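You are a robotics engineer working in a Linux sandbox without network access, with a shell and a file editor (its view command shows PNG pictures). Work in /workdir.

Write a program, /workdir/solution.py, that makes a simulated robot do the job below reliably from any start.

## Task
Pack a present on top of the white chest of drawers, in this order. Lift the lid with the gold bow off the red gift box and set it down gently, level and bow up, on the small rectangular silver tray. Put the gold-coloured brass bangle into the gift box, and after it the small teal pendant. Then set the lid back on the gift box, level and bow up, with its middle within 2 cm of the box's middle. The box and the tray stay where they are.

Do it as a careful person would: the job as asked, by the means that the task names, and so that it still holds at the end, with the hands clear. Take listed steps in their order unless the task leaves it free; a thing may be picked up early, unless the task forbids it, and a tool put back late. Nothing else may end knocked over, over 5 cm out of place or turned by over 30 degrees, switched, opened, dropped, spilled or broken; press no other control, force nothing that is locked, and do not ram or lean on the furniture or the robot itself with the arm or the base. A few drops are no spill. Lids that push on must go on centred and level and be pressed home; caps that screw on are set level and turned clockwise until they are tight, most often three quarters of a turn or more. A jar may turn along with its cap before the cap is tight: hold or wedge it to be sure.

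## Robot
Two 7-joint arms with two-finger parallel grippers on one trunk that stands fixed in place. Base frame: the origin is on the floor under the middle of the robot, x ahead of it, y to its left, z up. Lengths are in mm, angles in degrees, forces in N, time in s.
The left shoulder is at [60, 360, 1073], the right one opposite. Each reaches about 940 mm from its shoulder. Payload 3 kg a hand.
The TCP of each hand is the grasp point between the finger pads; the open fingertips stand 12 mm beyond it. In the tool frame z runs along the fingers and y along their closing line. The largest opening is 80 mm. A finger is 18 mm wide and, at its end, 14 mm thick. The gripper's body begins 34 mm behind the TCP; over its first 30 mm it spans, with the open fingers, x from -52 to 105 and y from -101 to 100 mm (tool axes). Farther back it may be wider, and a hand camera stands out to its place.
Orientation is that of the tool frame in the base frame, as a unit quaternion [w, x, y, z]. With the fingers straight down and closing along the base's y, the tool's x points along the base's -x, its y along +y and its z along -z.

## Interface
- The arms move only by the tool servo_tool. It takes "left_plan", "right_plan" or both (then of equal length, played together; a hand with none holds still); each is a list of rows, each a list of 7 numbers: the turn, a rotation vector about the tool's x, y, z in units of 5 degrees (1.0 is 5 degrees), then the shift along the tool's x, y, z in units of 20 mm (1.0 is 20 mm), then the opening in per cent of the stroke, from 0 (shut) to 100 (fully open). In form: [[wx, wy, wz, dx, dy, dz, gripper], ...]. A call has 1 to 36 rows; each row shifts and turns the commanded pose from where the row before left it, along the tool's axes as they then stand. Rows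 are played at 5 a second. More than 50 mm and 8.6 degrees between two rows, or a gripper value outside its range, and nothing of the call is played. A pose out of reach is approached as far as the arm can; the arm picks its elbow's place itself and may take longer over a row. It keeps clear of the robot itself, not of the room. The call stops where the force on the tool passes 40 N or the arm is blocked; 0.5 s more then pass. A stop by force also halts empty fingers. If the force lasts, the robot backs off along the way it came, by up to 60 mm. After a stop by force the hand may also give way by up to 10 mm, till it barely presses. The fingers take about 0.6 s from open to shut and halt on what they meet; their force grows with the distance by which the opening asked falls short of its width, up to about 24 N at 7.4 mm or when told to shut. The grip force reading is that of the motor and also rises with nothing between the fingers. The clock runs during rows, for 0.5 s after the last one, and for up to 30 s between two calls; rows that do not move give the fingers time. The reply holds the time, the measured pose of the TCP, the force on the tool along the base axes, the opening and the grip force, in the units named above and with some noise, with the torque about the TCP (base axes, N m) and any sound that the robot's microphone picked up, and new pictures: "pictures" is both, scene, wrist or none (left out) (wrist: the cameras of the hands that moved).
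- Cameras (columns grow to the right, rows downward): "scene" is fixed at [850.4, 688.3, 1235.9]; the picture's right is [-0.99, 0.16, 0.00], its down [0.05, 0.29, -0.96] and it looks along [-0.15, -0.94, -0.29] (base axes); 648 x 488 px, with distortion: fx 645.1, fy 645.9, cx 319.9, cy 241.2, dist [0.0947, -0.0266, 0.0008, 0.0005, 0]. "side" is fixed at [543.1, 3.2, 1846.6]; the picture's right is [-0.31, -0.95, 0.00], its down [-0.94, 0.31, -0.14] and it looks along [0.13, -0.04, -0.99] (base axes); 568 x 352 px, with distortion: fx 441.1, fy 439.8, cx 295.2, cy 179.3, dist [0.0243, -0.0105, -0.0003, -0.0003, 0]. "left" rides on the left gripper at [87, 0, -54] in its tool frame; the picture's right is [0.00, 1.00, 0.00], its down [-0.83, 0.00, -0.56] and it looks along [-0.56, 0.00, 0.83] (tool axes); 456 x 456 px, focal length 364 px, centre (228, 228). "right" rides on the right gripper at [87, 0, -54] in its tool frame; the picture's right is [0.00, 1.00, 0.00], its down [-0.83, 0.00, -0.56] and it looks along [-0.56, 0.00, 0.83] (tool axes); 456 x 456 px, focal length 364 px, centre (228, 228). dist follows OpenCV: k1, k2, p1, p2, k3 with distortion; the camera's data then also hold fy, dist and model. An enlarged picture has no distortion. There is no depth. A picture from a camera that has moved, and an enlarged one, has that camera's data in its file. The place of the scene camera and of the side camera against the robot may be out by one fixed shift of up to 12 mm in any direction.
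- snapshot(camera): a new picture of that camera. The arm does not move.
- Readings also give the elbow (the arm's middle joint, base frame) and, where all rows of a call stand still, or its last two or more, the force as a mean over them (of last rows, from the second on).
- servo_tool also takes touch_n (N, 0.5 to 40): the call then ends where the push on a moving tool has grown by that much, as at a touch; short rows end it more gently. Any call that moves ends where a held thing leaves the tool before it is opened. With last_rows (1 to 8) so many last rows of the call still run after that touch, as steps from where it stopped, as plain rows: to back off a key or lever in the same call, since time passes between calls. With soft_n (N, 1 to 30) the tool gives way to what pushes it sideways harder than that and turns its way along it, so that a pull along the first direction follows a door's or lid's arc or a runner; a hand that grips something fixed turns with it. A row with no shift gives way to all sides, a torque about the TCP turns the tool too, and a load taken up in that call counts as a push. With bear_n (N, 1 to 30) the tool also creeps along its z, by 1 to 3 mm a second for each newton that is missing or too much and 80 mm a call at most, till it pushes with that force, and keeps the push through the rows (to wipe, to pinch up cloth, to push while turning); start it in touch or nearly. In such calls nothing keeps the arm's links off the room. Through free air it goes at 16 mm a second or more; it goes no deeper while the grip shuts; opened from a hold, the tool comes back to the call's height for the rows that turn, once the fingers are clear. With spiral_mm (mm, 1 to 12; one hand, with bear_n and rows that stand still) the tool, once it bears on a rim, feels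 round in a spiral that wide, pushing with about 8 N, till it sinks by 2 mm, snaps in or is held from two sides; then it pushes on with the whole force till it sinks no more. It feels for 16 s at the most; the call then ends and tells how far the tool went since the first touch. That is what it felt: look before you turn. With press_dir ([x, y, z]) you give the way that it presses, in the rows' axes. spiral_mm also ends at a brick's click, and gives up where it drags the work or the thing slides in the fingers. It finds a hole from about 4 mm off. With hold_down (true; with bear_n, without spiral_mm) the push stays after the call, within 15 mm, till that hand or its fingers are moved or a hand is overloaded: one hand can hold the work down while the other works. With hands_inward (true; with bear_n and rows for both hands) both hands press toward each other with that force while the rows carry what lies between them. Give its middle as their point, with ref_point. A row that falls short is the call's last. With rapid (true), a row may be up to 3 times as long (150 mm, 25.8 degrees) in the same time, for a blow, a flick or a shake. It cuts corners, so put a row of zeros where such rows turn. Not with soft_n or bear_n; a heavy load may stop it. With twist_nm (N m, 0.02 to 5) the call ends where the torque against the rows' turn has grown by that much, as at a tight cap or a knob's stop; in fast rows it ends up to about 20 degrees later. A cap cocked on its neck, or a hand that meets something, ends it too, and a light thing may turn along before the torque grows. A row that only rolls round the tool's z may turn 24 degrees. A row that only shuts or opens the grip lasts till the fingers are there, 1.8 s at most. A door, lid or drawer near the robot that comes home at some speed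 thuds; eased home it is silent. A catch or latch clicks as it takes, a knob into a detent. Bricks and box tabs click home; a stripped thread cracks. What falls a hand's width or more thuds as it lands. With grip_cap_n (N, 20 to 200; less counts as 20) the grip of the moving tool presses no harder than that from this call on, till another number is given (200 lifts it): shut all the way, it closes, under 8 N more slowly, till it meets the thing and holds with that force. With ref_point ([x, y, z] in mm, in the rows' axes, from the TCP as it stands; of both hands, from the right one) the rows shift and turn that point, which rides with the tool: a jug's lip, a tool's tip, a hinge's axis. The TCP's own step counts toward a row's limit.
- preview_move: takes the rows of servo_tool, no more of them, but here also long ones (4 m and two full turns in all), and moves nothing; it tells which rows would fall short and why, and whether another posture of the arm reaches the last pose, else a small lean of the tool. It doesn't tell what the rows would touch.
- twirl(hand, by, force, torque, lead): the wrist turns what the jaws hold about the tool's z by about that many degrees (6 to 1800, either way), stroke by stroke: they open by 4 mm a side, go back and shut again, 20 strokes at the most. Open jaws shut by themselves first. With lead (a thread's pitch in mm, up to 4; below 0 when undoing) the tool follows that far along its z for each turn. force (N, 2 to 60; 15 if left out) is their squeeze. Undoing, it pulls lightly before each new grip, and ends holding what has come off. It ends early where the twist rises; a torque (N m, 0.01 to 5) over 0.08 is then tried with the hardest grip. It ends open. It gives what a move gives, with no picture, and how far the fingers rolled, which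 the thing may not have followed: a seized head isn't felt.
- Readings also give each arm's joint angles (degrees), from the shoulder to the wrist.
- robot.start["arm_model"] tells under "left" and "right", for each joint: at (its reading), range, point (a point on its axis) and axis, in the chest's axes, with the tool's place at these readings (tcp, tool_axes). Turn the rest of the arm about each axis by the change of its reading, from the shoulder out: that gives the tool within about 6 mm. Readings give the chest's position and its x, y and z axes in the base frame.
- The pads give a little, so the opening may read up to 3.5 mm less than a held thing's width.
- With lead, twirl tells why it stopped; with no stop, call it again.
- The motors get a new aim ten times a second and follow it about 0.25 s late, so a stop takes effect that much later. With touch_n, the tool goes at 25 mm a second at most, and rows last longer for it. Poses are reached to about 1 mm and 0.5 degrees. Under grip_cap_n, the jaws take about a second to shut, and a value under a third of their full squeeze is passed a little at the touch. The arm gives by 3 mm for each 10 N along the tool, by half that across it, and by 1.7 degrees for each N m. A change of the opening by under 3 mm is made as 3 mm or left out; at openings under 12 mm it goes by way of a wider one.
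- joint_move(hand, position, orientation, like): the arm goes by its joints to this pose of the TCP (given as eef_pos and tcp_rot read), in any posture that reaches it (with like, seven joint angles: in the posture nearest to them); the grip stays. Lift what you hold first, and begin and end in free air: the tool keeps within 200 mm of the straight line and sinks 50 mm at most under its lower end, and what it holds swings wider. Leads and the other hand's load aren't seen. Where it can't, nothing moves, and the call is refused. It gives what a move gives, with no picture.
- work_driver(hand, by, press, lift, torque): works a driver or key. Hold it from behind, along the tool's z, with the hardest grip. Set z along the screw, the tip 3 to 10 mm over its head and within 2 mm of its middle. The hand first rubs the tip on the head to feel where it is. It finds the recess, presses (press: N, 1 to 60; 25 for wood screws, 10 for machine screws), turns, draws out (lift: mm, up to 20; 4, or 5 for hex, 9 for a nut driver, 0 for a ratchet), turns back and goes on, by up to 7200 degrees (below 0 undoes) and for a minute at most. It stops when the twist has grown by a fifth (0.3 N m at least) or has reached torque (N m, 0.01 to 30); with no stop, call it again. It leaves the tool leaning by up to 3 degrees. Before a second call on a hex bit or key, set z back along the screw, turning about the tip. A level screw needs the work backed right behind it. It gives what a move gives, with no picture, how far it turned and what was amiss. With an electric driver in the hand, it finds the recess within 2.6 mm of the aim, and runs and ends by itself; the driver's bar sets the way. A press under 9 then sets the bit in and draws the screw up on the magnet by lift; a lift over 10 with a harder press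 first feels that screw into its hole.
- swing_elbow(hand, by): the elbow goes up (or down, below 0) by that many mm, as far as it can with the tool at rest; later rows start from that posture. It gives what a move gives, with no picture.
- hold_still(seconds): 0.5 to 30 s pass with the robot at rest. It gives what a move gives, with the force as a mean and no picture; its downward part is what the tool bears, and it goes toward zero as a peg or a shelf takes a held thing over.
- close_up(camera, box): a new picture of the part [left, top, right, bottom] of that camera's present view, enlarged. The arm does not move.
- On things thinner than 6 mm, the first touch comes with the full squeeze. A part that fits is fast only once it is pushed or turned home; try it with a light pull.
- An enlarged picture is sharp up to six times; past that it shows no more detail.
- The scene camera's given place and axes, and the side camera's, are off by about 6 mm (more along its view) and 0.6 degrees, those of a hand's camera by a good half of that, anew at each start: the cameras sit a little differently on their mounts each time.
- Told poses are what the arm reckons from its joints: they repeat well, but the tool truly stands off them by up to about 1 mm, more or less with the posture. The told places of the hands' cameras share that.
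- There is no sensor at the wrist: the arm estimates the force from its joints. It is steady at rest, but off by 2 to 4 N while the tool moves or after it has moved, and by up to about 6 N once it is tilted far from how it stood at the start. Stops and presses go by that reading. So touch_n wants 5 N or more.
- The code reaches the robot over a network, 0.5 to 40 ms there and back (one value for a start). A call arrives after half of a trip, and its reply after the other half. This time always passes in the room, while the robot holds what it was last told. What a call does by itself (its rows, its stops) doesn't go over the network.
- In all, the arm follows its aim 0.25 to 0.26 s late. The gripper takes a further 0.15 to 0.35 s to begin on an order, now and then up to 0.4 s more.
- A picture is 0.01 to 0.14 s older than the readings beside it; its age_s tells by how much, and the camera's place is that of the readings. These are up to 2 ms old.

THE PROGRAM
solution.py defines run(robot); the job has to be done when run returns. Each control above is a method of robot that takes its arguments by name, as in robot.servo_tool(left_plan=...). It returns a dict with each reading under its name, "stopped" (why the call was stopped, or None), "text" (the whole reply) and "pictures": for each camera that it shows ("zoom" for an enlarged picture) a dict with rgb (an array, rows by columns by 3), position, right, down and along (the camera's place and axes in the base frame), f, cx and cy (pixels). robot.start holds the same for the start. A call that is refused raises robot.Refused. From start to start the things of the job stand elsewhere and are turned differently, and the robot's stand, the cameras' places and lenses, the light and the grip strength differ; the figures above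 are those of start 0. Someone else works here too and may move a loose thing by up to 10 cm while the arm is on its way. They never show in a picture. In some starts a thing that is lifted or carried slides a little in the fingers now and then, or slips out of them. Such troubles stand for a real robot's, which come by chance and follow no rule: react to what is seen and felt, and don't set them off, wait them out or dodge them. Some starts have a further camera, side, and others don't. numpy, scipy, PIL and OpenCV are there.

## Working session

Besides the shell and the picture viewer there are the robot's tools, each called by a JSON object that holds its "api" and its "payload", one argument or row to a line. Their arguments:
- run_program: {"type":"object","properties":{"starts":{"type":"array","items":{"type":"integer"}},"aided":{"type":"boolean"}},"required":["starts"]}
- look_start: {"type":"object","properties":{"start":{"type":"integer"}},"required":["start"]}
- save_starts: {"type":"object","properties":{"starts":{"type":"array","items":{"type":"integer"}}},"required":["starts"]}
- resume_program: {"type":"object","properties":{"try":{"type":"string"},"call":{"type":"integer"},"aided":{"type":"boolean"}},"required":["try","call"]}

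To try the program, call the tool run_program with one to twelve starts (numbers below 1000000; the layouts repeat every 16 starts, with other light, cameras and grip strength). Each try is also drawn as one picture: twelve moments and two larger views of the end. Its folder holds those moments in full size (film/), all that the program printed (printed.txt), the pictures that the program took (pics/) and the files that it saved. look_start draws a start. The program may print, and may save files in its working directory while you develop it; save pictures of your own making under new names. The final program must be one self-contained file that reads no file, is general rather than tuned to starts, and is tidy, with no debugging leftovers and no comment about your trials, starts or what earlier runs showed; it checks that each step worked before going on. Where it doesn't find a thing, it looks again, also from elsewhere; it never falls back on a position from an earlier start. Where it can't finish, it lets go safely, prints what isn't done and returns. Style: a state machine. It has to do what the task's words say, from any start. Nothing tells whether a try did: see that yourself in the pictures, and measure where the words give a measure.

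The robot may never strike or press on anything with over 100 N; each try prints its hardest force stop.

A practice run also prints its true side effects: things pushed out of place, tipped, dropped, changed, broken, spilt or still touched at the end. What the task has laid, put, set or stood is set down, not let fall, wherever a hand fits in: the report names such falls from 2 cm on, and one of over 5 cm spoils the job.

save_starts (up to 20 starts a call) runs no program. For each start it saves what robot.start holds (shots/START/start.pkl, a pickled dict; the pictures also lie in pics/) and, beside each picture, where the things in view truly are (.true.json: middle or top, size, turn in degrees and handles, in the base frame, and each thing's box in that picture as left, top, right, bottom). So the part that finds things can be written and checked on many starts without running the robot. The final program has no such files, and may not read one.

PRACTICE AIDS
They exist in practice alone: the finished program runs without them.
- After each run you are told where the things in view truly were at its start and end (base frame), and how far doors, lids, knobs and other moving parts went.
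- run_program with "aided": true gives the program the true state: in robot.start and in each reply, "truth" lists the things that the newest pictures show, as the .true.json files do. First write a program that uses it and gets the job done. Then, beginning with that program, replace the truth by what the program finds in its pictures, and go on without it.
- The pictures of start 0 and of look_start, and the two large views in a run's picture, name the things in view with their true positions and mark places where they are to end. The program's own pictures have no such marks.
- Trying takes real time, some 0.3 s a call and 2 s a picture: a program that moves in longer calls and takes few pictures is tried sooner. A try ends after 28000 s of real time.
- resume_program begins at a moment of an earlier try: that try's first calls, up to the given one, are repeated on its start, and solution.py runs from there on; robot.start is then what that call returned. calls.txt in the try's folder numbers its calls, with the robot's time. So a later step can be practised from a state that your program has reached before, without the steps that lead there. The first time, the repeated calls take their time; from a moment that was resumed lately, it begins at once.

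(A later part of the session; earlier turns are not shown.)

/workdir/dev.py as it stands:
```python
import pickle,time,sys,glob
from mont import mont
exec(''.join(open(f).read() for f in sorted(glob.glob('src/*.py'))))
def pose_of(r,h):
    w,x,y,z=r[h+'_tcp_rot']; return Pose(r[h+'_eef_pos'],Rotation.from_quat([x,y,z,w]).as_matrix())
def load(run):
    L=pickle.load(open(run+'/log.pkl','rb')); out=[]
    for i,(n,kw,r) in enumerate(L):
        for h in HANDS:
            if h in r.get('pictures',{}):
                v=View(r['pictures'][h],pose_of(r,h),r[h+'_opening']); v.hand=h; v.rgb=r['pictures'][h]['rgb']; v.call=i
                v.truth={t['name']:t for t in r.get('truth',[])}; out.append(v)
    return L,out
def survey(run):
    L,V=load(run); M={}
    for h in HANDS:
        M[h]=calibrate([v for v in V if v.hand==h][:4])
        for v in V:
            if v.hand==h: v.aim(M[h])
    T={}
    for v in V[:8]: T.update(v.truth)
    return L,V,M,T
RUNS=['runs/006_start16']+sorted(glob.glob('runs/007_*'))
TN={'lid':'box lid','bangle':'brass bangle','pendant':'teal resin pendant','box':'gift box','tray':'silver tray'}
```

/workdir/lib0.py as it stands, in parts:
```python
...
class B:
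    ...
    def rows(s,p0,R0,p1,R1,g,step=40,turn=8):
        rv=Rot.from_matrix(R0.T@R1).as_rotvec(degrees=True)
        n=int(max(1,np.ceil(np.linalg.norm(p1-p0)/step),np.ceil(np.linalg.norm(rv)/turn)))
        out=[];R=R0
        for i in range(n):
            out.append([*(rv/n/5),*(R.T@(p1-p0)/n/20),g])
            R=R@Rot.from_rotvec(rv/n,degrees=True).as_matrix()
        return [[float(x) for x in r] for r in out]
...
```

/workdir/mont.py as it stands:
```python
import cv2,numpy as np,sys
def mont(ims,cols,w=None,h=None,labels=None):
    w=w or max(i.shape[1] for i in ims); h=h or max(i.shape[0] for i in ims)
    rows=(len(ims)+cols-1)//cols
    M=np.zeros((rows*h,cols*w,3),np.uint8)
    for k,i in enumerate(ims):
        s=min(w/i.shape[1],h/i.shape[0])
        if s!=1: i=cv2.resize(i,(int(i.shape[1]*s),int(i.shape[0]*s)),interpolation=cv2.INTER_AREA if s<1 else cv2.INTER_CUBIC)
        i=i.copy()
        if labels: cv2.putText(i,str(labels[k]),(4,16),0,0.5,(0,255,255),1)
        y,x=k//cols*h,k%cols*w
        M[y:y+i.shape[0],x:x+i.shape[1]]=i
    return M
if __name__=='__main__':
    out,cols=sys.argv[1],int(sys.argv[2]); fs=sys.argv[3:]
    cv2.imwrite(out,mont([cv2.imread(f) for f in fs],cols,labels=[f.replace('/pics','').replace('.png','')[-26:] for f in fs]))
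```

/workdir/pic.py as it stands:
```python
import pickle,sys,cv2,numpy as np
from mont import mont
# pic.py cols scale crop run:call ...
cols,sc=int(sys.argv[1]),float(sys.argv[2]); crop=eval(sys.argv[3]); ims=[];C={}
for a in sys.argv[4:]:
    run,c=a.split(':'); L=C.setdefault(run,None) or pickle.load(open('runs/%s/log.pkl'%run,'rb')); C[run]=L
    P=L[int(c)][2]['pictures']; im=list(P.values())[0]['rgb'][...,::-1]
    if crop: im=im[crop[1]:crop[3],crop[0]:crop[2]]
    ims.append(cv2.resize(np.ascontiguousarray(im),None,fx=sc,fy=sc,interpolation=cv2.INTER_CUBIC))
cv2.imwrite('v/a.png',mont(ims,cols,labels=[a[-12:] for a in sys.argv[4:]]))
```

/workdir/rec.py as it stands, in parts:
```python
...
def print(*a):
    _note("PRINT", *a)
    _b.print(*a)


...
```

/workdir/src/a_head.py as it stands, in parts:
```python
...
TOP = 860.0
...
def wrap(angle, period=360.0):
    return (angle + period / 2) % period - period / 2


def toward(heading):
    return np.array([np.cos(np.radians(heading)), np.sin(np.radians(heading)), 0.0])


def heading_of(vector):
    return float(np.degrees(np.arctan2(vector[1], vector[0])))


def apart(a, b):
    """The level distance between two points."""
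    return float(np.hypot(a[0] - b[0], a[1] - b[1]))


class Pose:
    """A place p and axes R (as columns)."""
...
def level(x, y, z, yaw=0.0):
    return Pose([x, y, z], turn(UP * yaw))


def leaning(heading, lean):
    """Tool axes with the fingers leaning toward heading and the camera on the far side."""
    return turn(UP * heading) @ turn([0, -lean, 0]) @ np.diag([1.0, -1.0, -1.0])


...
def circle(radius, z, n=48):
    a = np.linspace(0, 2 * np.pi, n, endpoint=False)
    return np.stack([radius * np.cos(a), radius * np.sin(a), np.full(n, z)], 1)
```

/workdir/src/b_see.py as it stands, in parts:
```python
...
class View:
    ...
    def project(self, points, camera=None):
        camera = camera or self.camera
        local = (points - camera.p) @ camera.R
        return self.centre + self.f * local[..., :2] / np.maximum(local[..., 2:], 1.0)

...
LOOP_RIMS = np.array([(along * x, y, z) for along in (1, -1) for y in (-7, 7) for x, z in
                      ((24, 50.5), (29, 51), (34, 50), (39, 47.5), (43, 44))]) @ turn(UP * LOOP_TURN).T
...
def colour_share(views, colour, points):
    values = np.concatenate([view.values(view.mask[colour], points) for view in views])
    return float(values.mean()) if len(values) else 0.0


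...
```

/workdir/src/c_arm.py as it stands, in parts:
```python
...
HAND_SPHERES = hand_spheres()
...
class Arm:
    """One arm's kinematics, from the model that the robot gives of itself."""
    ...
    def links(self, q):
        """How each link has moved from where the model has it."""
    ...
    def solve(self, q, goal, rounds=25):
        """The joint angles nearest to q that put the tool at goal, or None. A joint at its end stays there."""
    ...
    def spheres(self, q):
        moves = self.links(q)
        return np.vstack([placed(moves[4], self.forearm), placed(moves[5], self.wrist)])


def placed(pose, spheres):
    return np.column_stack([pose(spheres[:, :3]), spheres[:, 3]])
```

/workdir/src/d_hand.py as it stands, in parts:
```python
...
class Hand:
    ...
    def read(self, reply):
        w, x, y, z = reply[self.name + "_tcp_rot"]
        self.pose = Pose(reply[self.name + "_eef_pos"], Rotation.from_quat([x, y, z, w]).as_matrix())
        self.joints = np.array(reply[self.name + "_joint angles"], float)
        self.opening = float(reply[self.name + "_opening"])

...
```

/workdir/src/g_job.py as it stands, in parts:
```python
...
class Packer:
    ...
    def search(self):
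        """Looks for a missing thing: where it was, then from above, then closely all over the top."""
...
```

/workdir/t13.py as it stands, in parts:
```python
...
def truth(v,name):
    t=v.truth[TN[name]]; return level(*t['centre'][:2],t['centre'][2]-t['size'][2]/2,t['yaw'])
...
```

```bash
cd /workdir && python3 - <<'EOF'
import pickle
L=pickle.load(open('runs/013_start40/log.pkl','rb'))
for i,(n,kw,r) in enumerate(L[:66]):
    if i>=26:
        b=[t['centre'] for t in r.get('truth',[]) if t['name']=='gift box'] if r.get('pictures') else ''
        if r.get('pictures') or 59<=i<=63: print(i,r['time_s'],r['right_eef_pos'],b)
EOF
ls runs/013_start40/film; python3 - <<'EOF'
import cv2,glob,sys
sys.path.insert(0,'/workdir')
from mont import mont
fs=sorted(glob.glob('/workdir/runs/013_start40/film/*'))[1:7]
cv2.imwrite('/workdir/v/a.png',mont([cv2.resize(cv2.imread(f),(480,360)) for f in fs],3,labels=[f[-14:] for f in fs]))
EOF
```

```text
28 49.7 [905.1, -74.3, 956.8] [[906.0, -75.0, 876.0]]
33 59.3 [904.5, -74.7, 958.3] [[906.0, -75.0, 876.0]]
36 64.3 [675.2, 17.7, 959.3] [[906.0, -75.0, 876.0]]
39 67.5 [768.3, 35.0, 939.7] [[906.0, -75.0, 876.0]]
47 78.0 [724.2, 26.9, 959.6] [[906.0, -75.0, 876.0]]
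51 86.6 [653.8, -168.6, 935.0] [[906.0, -75.0, 876.0]]
54 89.0 [698.0, -157.0, 898.9] [[906.0, -75.0, 876.0]]
59 100.4 [698.0, -156.0, 900.0] [[906.0, -75.0, 876.0]]
60 101.5 [697.8, -156.3, 928.9] 
61 103.7 [825.9, -84.3, 929.8] 
62 104.3 [825.9, -85.4, 928.5] 
63 105.1 [825.9, -85.6, 928.5] [[992.0, -85.0, 876.0]]
00_0s.png
01_17s.png
02_28s.png
03_56s.png
04_68s.png
05_89s.png
06_104s.png
07_127s.png
08_144s.png
09_194s.png
10_237s.png
11_296s.png
```

View /workdir/v/a.png

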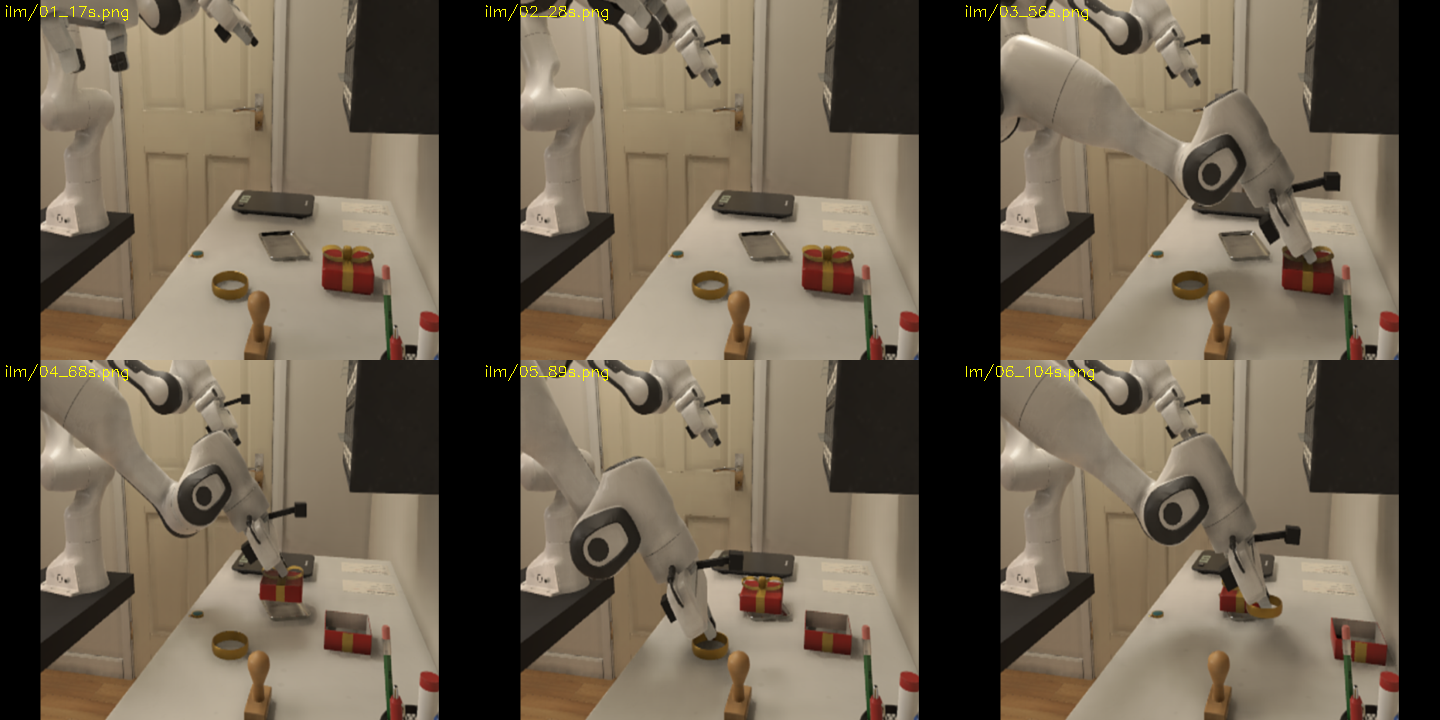

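```bash
cd /workdir && cat > t4.py <<'EOF'
from dev import *
L=pickle.load(open('runs/013_start40/log.pkl','rb')); A=Arm('right',L[0][2]); print(A.shoulder, A.points.round(), A.tool.p)
from scipy.optimize import minimize
f=lambda q:-np.linalg.norm((A.links(q)[-1]@A.tool).p-A.shoulder)
r=minimize(f,[0,60,0,40,0,60,-150],bounds=list(zip(A.low,A.high))); print(r.x.round(),r.fun)
import dev; dev.STRETCHED=30
q0=np.array([20,63,0,49,-19,37,-149.])
for z in (880,915,955):
  for lean in (35,45,55,65,75,85):
    b=heading_of(np.array([992,-85,0])-A.shoulder); last=None;q=q0
    for d in np.arange(800,1000,2.):
        p=A.shoulder+d*toward(b); p[2]=z
        q2=A.solve(q,Pose(p,leaning(b,lean)))
        if q2 is None: break
        q=q2; last=d
    body=np.vstack([A.spheres(q),placed(Pose(p,leaning(b,lean)),HAND_SPHERES)])
    print(z,lean,last,q.round(),'body over top',round(np.min(body[:,2]-body[:,3])-TOP),'highest',round(np.max((body[:,2]+body[:,3])[body[:,0]+body[:,3]>880])-TOP) if (body[:,0]+body[:,3]>880).any() else None)
print(apart([992,-85],A.shoulder))
EOF
OMP_NUM_THREADS=1 python3 t4.py
```

```text
[  60.  -360.  1072.9] [[  60. -360. 1073.]
 [  60. -360. 1073.]
 [  33. -363. 1388.]
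 [ 114. -350. 1395.]
 [ 501. -291. 1362.]
 [ 501. -291. 1362.]
 [ 588. -278. 1256.]] [ 588.  -278.  1155.5]
[   0.   60.   -0.   27.    0.   11. -150.] -944.334863636642
880 35 906.0 [  12.   80.   13.   30.  -17.   36. -176.] body over top 27 highest 205
880 45 918.0 [  11.   81.   15.   34.  -22.   22. -172.] body over top 16 highest 170
880 55 922.0 [  10.   84.   15.   33.  -30.    9. -166.] body over top 2 highest 153
880 65 None [  20.   63.    0.   49.  -19.   37. -149.] body over top -8 highest None
880 75 None [  20.   63.    0.   49.  -19.   37. -149.] body over top -18 highest None
880 85 None [  20.   63.    0.   49.  -19.   37. -149.] body over top -28 highest None
915 35 908.0 [  12.   75.   13.   34.  -16.   37. -175.] body over top 62 highest 240
915 45 922.0 [  11.   77.   15.   35.  -21.   24. -172.] body over top 51 highest 214
915 55 928.0 [  10.   81.   16.   34.  -29.   12. -167.] body over top 38 highest 188
915 65 926.0 [  14.   83.    3.   34.  -17.   -3. -167.] body over top -2 highest 186
915 75 None [  20.   63.    0.   49.  -19.   37. -149.] body over top 17 highest None
915 85 None [  20.   63.    0.   49.  -19.   37. -149.] body over top 7 highest None
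955 35 908.0 [  12.   71.   13.   36.  -15.   39. -175.] body over top 102 highest 280
955 45 926.0 [  11.   75.   15.   33.  -20.   28. -174.] body over top 91 highest 261
955 55 934.0 [  10.   78.   16.   33.  -26.   15. -169.] body over top 79 highest 228
955 65 932.0 [  10.   81.   13.   33.  -36.    2. -158.] body over top 33 highest 226
955 75 None [  20.   63.    0.   49.  -19.   37. -149.] body over top 57 highest None
955 85 None [  20.   63.    0.   49.  -19.   37. -149.] body over top 47 highest None
971.7247552676632
```

```bash
cd /workdir && awk '/STATE grasp 1/{p=1} p' runs/013_start41/trace.txt | sed -E "s/ +nfit.*\| / /; s/\('(lid|pendant)'[^)]*\),? ?//g" | cut -c1-190 | head -64
```

```text
STATE grasp 1
      #54 r t=92 n=1 [929.9, -103.1, 900.1] op 12.4 F[-1, -1, -1] q[13, 71, 7, 47, -14, 21, -171] 
      #55 r t=95 n=13 [930.4, -103.3, 880.5] op 12.4 F[-2, -2, -1] q[13, 74, 7, 44, -14, 21, -172] 
      #56 r t=101 n=2 [930.4, -103.2, 880.6] op 33.8 F[-1, -2, -1] q[13, 74, 7, 44, -14, 21, -172] 
      #57 r t=102 n=3 [930.6, -102.8, 899.6] op 33.8 F[-1, 0, -3] q[13, 71, 7, 47, -15, 21, -171] 
      #58 r t=103 n=1 [930.6, -102.6, 899.9] op 34.0 F[-2, 0, -2] q[13, 71, 7, 46, -15, 21, -171] PIC 
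        truth [('bangle', [931.0, -104.0, 888.0], -40.0, [879.0, 896.0]), ('box', [750.0, 31.0, 876.0], -174.0, [860.0, 892.0]), ]
    still_held True held [-11.    0.5  15.1]   nfit 1 [932.5, -102.7, 881.3] yaw -0.6 tilt 2.3 0.81 0.34
STATE carry 1
      #59 r t=107 n=15 [671.5, 8.0, 926.4] op 34.0 F[-2, -1, -1] q[54, 34, -27, 115, -18, -7, -140] 
      #60 r t=108 n=1 [671.7, 8.9, 926.8] op 34.2 F[0, -1, -1] q[54, 33, -26, 115, -18, -6, -140] 
      #61 r t=109 n=1 [671.4, 9.4, 926.5] op 34.2 F[0, -1, -1] q[54, 33, -26, 115, -18, -6, -140] PIC 
        truth [('bangle', [672.0, 9.0, 914.0], -39.0, [905.0, 924.0]), ('box', [750.0, 31.0, 876.0], -174.0, [860.0, 892.0]), ]
    still_held True held [-11.    0.4  15.3]   nfit 1 [673.2, 10.2, 907.8] yaw -0.5 tilt 0.5 0.82 0.35
    locate box -> [751.1, 31.2, 860.0] yaw 5.8 tilt 0.0 [751.1, 31.2, 860.4] yaw 5.8 tilt 0.0 0.99 1.00
STATE set_down 1
      #62 r t=110 n=5 [749.0, 31.0, 926.2] op 34.2 F[-1, 0, -3] q[43, 43, -17, 96, -12, 3, -147] 
      #63 r t=111 n=1 [749.4, 30.3, 927.4] op 34.2 F[0, 0, -2] q[43, 43, -17, 96, -12, 3, -147] 
      #64 r t=112 n=1 [749.3, 30.3, 927.3] op 34.2 F[0, 0, -2] q[43, 43, -17, 96, -12, 3, -147] PIC 
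        truth [('bangle', [750.0, 30.0, 915.0], -40.0, [906.0, 924.0]), ('box', [750.0, 31.0, 876.0], -174.0, [860.0, 892.0]), ]
    still_held True held [-10.6   0.7  14.9]   nfit 1 [751.2, 30.6, 909.1] yaw -2.7 tilt 1.4 0.92 0.34
      #65 r t=114 n=5 [749.6, 31.4, 926.2] op 34.2 F[1, -1, -4] q[30, 42, -2, 96, -14, 1, -159] 
      #66 r t=118 n=31 [750.3, 29.6, 893.9] op 34.4 F[0, 0, -2] q[30, 45, -3, 95, -15, -2, -158] STOP stopped in row 18 (right hand): the force on the tool changed by as much as was asked; t
PRINT Setback: the bangle stopped short of its seat
STATE recover 1
      #67 r t=118 n=1 [750.3, 29.6, 893.9] op 34.4 F[0, 1, -3] q[30, 45, -3, 95, -15, -2, -158] PIC 
        truth [('bangle', [751.0, 29.0, 881.0], -32.0, [871.0, 892.0]), ('box', [750.0, 30.0, 876.0], -174.0, [860.0, 892.0]), ]
    still_held True held [-8.6  0.1 12.7]   nfit 1 [751.7, 31.1, 878.7] yaw 6.2 tilt 2.1 0.88 0.34
      #68 r t=120 n=5 [750.2, 29.2, 922.6] op 34.4 F[-1, -1, -2] q[29, 42, -1, 96, -16, 1, -158] 
STATE carry 1
STATE put_back 1
      #69 r t=123 n=12 [930.5, -103.0, 896.2] op 34.4 F[-1, -1, -2] q[10, 72, 12, 47, -15, 21, -174] 
      #70 r t=124 n=1 [930.5, -103.2, 894.9] op 34.4 F[0, 0, -3] q[10, 72, 11, 47, -16, 20, -174] 
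      #71 r t=127 n=20 [930.7, -101.8, 881.6] op 34.6 F[0, 0, -2] q[11, 74, 11, 44, -16, 21, -174] STOP stopped in row 13 (right hand): the force on the tool changed by as much as was asked;
      #72 r t=129 n=2 [930.1, -102.9, 881.1] op 11.5 F[-2, -1, 0] q[11, 74, 12, 44, -16, 22, -174] 
      #73 r t=130 n=3 [930.1, -103.0, 900.9] op 11.5 F[0, -2, -2] q[10, 71, 12, 46, -16, 22, -174] 
STATE survey 1
PRINT Setback: no clear way
STATE recover 1
      #74 r t=132 n=3 [929.9, -102.7, 921.1] op 11.5 F[1, -2, 0] q[10, 69, 12, 48, -16, 23, -173] 
STATE search 1
      #75 r t=133 n=3 [845.5, -127.5, 949.4] op 11.5 F[0, -2, 0] q[8, 44, 9, 88, -20, 9, -166] 
      #76 r t=134 n=1 [846.5, -125.8, 950.4] op 11.5 F[-2, -2, -1] q[8, 44, 9, 87, -20, 10, -166] 
      #77 r t=135 n=2 [846.4, -125.7, 950.4] op 79.6 F[-2, -2, -1] q[8, 44, 9, 87, -20, 10, -166] 
      #78 r t=136 n=1 [846.4, -125.7, 950.4] op 79.6 F[-2, -2, -1] q[8, 44, 9, 87, -20, 10, -166] PIC 
        truth [('bangle', [930.0, -103.0, 868.0], -37.0, [860.0, 876.0]), ('box', [750.0, 30.0, 876.0], -174.0, [860.0, 892.0]), ]
    locate bangle -> [931.9, -102.0, 860.0] yaw -0.1 tilt 0.0 [931.9, -102.0, 860.3] yaw -1.4 tilt 0.0 0.96 1.00
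STATE choose 1
    plan bangle right score 2 lean 42 head 7
    plan bangle right score 14 lean 35 head 7
    plan bangle right score 23 lean 25 head 7
STATE approach 1
      #79 r t=143 n=2 [846.4, -125.7, 950.4] op 79.6 F[-2, -2, -1] q[8, 44, 9, 87, -20, 10, -166] 
      #80 r t=144 n=4 [861.0, -138.6, 951.4] op 79.6 F[-2, -2, 0] q[32, 48, -21, 82, -19, 17, -131] 
      #81 r t=145 n=1 [861.1, -136.0, 937.3] op 79.6 F[-2, -1, -2] q[32, 49, -21, 81, -20, 16, -130] 
      #82 r t=146 n=1 [861.1, -136.3, 937.2] op 79.6 F[-2, -1, -2] q[32, 49, -21, 81, -19, 16, -130] PIC 
        truth [('bangle', [930.0, -103.0, 868.0], -37.0, [860.0, 876.0]), ('box', [750.0, 30.0, 876.0], -174.0, [860.0, 892.0]), ]
    locate bangle -> [932.0, -102.7, 860.0] yaw -0.0 tilt 0.0 [932.0, -102.7, 859.7] yaw -0.7 tilt 0.0 0.94 1.00
      #83 r t=147 n=2 [904.8, -146.3, 897.6] op 79.6 F[-1, -1, -1] q[26, 61, -18, 64, -18, 20, -133] 
      #84 r t=148 n=1 [905.8, -145.7, 897.5] op 79.6 F[0, -2, -1] q[26, 62, -18, 64, -18, 19, -133] 
      #85 r t=148 n=1 [905.8, -145.7, 897.7] op 79.6 F[0, -2, -1] q[26, 62, -18, 64, -18, 19, -133] PIC 
        truth [('bangle', [930.0, -103.0, 868.0], -37.0, [860.0, 876.0]), ('box', [750.0, 30.0, 876.0], -174.0, [860.0, 892.0]), ]
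    locate bangle -> [931.9, -102.7, 860.0] yaw -0.0 tilt 0.0 [931.9, -102.7, 859.9] yaw -1.1 tilt 0.0 0.85 0.72
STATE draw_nearer 1
```

```bash
cd /workdir && python3 - <<'EOF'
import pickle,glob,re
L=pickle.load(open('runs/013_start41/log.pkl','rb')); print(L[66][2]['stopped']); print(L[66][2]['right_torque'],L[65][2]['right_torque'])
import numpy as np
from dev import *
for run in sorted(glob.glob('runs/013_*')):
    L=pickle.load(open(run+'/log.pkl','rb')); out=[]
    for i,(n,kw,r) in enumerate(L):
        if 'touch_n' in kw:
            h='left' if 'left_plan' in kw else 'right'; rows=np.array(kw[h+'_plan']); d=np.cumsum(np.linalg.norm(rows[:,3:6],axis=1)*20)
            z0,z1=L[i-1][2][h+'_eef_pos'][2],r[h+'_eef_pos'][2]
            if r['stopped']:
                k=int(re.search(r'row (\d+)',r['stopped'])[1]); lean=180-pose_of(r,h).tilt
                out.append('op%.0f/l%.0f:%+.1f(%+.1f)'%(r[h+'_opening'],lean,z1-(z0-d[-1]+5),z0-d[k-1]-(z0-d[-1]+5)))
    print(run[-7:],' '.join(out))
EOF
ls runs/013_start41/film; python3 pic.py 2 1.3 None 013_start41:64 013_start41:67
```

```text
stopped in row 18 (right hand): the force on the tool changed by as much as was asked; the commanded pose now lies on the row's line, as far along as the tool got
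[0.22, -0.24, -0.16] [0.29, -0.3, 0.02]
start22 
start31 op16/l19:-0.2(-4.3) op33/l21:-0.8(-5.0) op37/l20:-1.3(-5.0) op16/l24:-0.6(-5.0)
start32 op17/l35:+0.2(-4.3) op17/l40:-0.4(-5.0)
start34 op17/l30:-0.5(-3.7) op34/l26:-0.6(-5.0) op37/l30:-1.8(-4.3) op17/l30:-0.6(-4.3)
start36 op16/l20:+0.0(-5.0) op33/l15:-0.3(-4.3) op37/l25:-0.9(-4.3) op17/l35:+0.2(-3.0)
start37 op16/l29:+0.2(-4.3) op35/l25:+0.1(-1.7) op37/l42:-1.9(-5.0) op15/l26:-0.3(-5.0)
start40 op17/l36:-0.1(-2.3) op33/l30:-0.1(-3.7)
start41 op15/l15:-0.9(-4.3) op34/l41:+11.7(+5.2) op35/l42:+6.4(-0.3) op33/l36:+1.8(-1.7) op37/l15:-1.4(-5.0) op15/l15:-1.1(-5.0)
start42 op16/l28:+0.1(-5.0) op37/l25:-1.8(-5.0) op17/l35:-0.7(-5.0)
start43 op17/l27:-0.2(-5.0) op33/l25:-1.4(-5.0) op37/l15:-2.0(-5.0)
start45 op15/l20:-0.4(-3.7) op33/l16:-0.7(-4.3) op37/l15:-1.4(-4.3) op15/l20:-1.0(-3.7)
00_0s.png
01_17s.png
02_34s.png
03_57s.png
04_75s.png
05_95s.png
06_120s.png
07_143s.png
08_170s.png
09_206s.png
10_246s.png
11_289s.png
```

View /workdir/v/a.png

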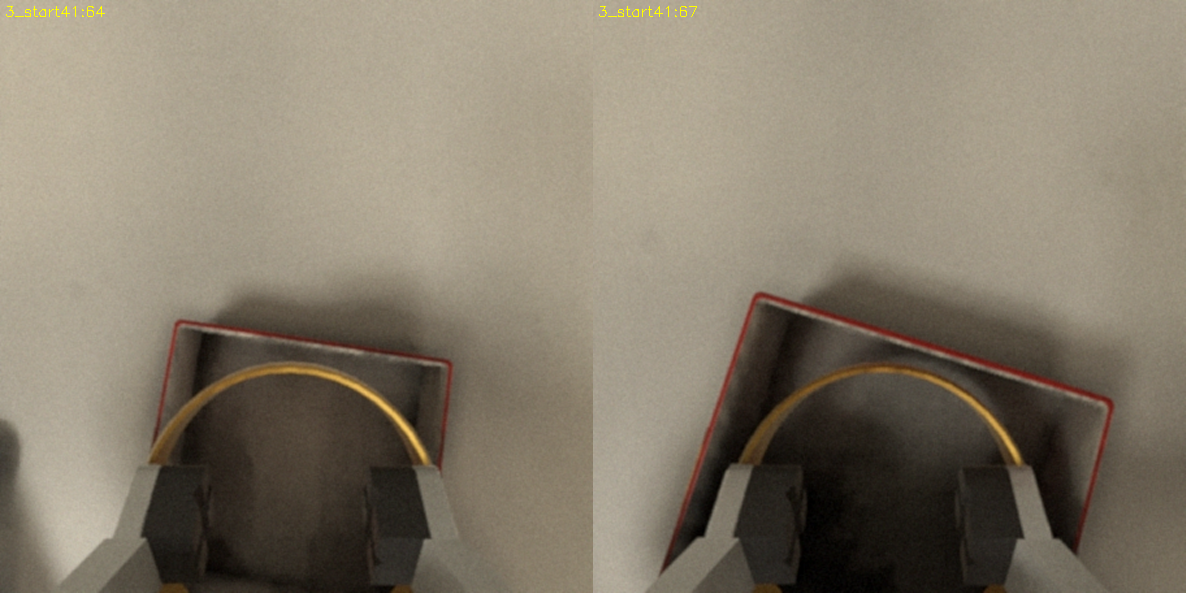

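```bash
cd /workdir && cat > t5.py <<'EOF'
from dev import *
import re
from multiprocessing import Pool
def cases(run):
    L,V,M,T=survey(run); byc={v.call:v for v in V}; out=[]; st=None; c=0
    for l in open(run+'/trace.txt'):
        m=re.match(r'STATE (\w+) (\d)',l)
        if m: st=m[1]
        m=re.match(r' +#(\d+)',l)
        if m: c=int(m[1])
        m=re.search(r'locate lid -> \[([-\d.]+), ([-\d.]+), ([-\d.]+)\] yaw ([-\d.]+) tilt ([\d.]+)',l)
        if m and float(m[5])<4:
            vs=[byc[c]] if st!='survey' else [v for v in V if 0<v.call<=c][-6:]
            t=[v.truth['box lid'] for v in vs if 'box lid' in v.truth]
            if not t: continue
            e=np.array(m.groups(),float); yaw=e[3]+90*round(wrap(t[0]['yaw']-e[3],180)/90)
            for v in vs: v.rgb=v.rgb if st!='survey' else None
            out.append((run[5:],st,c,level(*e[:3],yaw),vs))
    return out
def old(vs,p): return colour_share(vs,'gold',p(LOOP_RIMS))
if __name__=='__main__':
    with Pool(2) as p: C=sum(p.map(cases,sorted(glob.glob('runs/01[03]_*'))),[])
    R=[(old(vs,p)-old(vs,p@level(0,0,0,90)),old(vs,p),run,st,c) for run,st,c,p,vs in C]
    for st in ('survey','approach','check','search'):
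        x=sorted(r for r in R if r[3]==st); print(st,len(x),[(round(r[0],2),round(r[1],2),r[2][-7:],r[4]) for r in x[:6]],'median',round(x[len(x)//2][0],2))
    ims=[]
    for r,(run,st,c,p,vs) in sorted(zip(R,C),key=lambda x:x[0][0]):
        if st=='survey': continue
        im=np.ascontiguousarray(vs[0].rgb[...,::-1])
        for P_,col in ((p,(0,255,0)),(p@level(0,0,0,90),(255,0,0))):
            for u in vs[0].project(P_(LOOP_RIMS)): cv2.circle(im,tuple(int(k) for k in u),2,col,-1)
        ims.append(im)
        if len(ims)==6: break
    cv2.imwrite('v/a.png',mont(ims,3))
    pickle.dump([(a,b,c,(p.p,p.R),[v.call for v in vs]) for a,b,c,p,vs in C],open('v/lidcases.pkl','wb'))
EOF
OMP_NUM_THREADS=1 python3 t5.py
```

```text
bash:  4372 Killed                     OMP_NUM_THREADS=1 python3 t5.py
Process ForkPoolWorker-1:
Traceback (most recent call last):
BrokenPipeError: [Errno 32] Broken pipe

During handling of the above exception, another exception occurred:

Traceback (most recent call last):
BrokenPipeError: [Errno 32] Broken pipe
```

View /workdir/v/a.png

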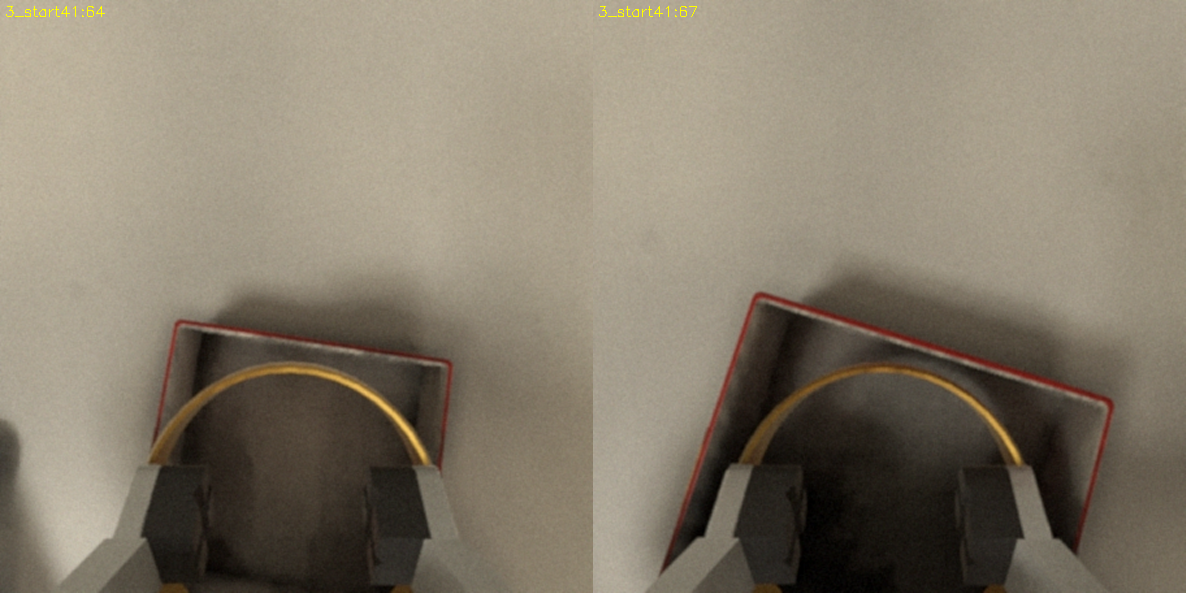

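```bash
cd /workdir && python3 - <<'EOF'
s=open('t5.py').read()
s=s.replace("            for v in vs: v.rgb=v.rgb if st!='survey' else None\n","            vs=[copy(v) for v in vs]\n            for v in vs: v.mask={'gold':v.mask['gold'].astype(np.float16)}; v.shade=v.light=None; v.free=v.free.astype(np.uint8); v.rgb=v.rgb if st!='survey' else None\n")
s=s.replace("def old(vs,p): return colour_share(vs,'gold',p(LOOP_RIMS))","""def fat(vs):
    vs=[copy(v) for v in vs]
    for v in vs: v.mask={'gold':v.mask['gold'].astype(np.float32)}; v.free=v.free.astype(np.float32)
    return vs
def old(vs,p): return colour_share(fat(vs),'gold',p(LOOP_RIMS))""")
s=s.replace("    with Pool(2) as p: C=sum(p.map(cases,sorted(glob.glob('runs/01[03]_*'))),[])","    C=sum(map(cases,sorted(glob.glob('runs/01[03]_*'))),[])")
s=s.replace("[(a,b,c,(p.p,p.R),[v.call for v in vs]) for a,b,c,p,vs in C]","C")
open('t5.py','w').write(s)
EOF
OMP_NUM_THREADS=1 python3 t5.py 2>&1 | tail -8
```

```text
survey 24 [(0.22, 0.79, 'start28', 152), (0.24, 0.91, 'start43', 20), (0.24, 0.89, 'start36', 20), (0.25, 0.87, 'start45', 20), (0.27, 0.87, 'start30', 20), (0.27, 0.91, 'start32', 20)] median 0.29
approach 69 [(-0.32, 0.48, 'start28', 133), (-0.03, 0.97, 'start22', 54), (-0.02, 0.98, 'start22', 27), (0.0, 1.0, 'start22', 131), (0.09, 0.88, 'start32', 27), (0.14, 0.99, 'start17', 128)] median 0.56
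check 31 [(0.45, 0.92, 'start41', 181), (0.49, 0.88, 'start43', 164), (0.49, 0.94, 'start32', 135), (0.5, 0.99, 'start22', 168), (0.5, 0.88, 'start45', 133), (0.51, 1.0, 'start22', 45)] median 0.62
search 2 [(0.58, 1.0, 'start22', 142), (0.67, 0.98, 'start22', 173)] median 0.67
```

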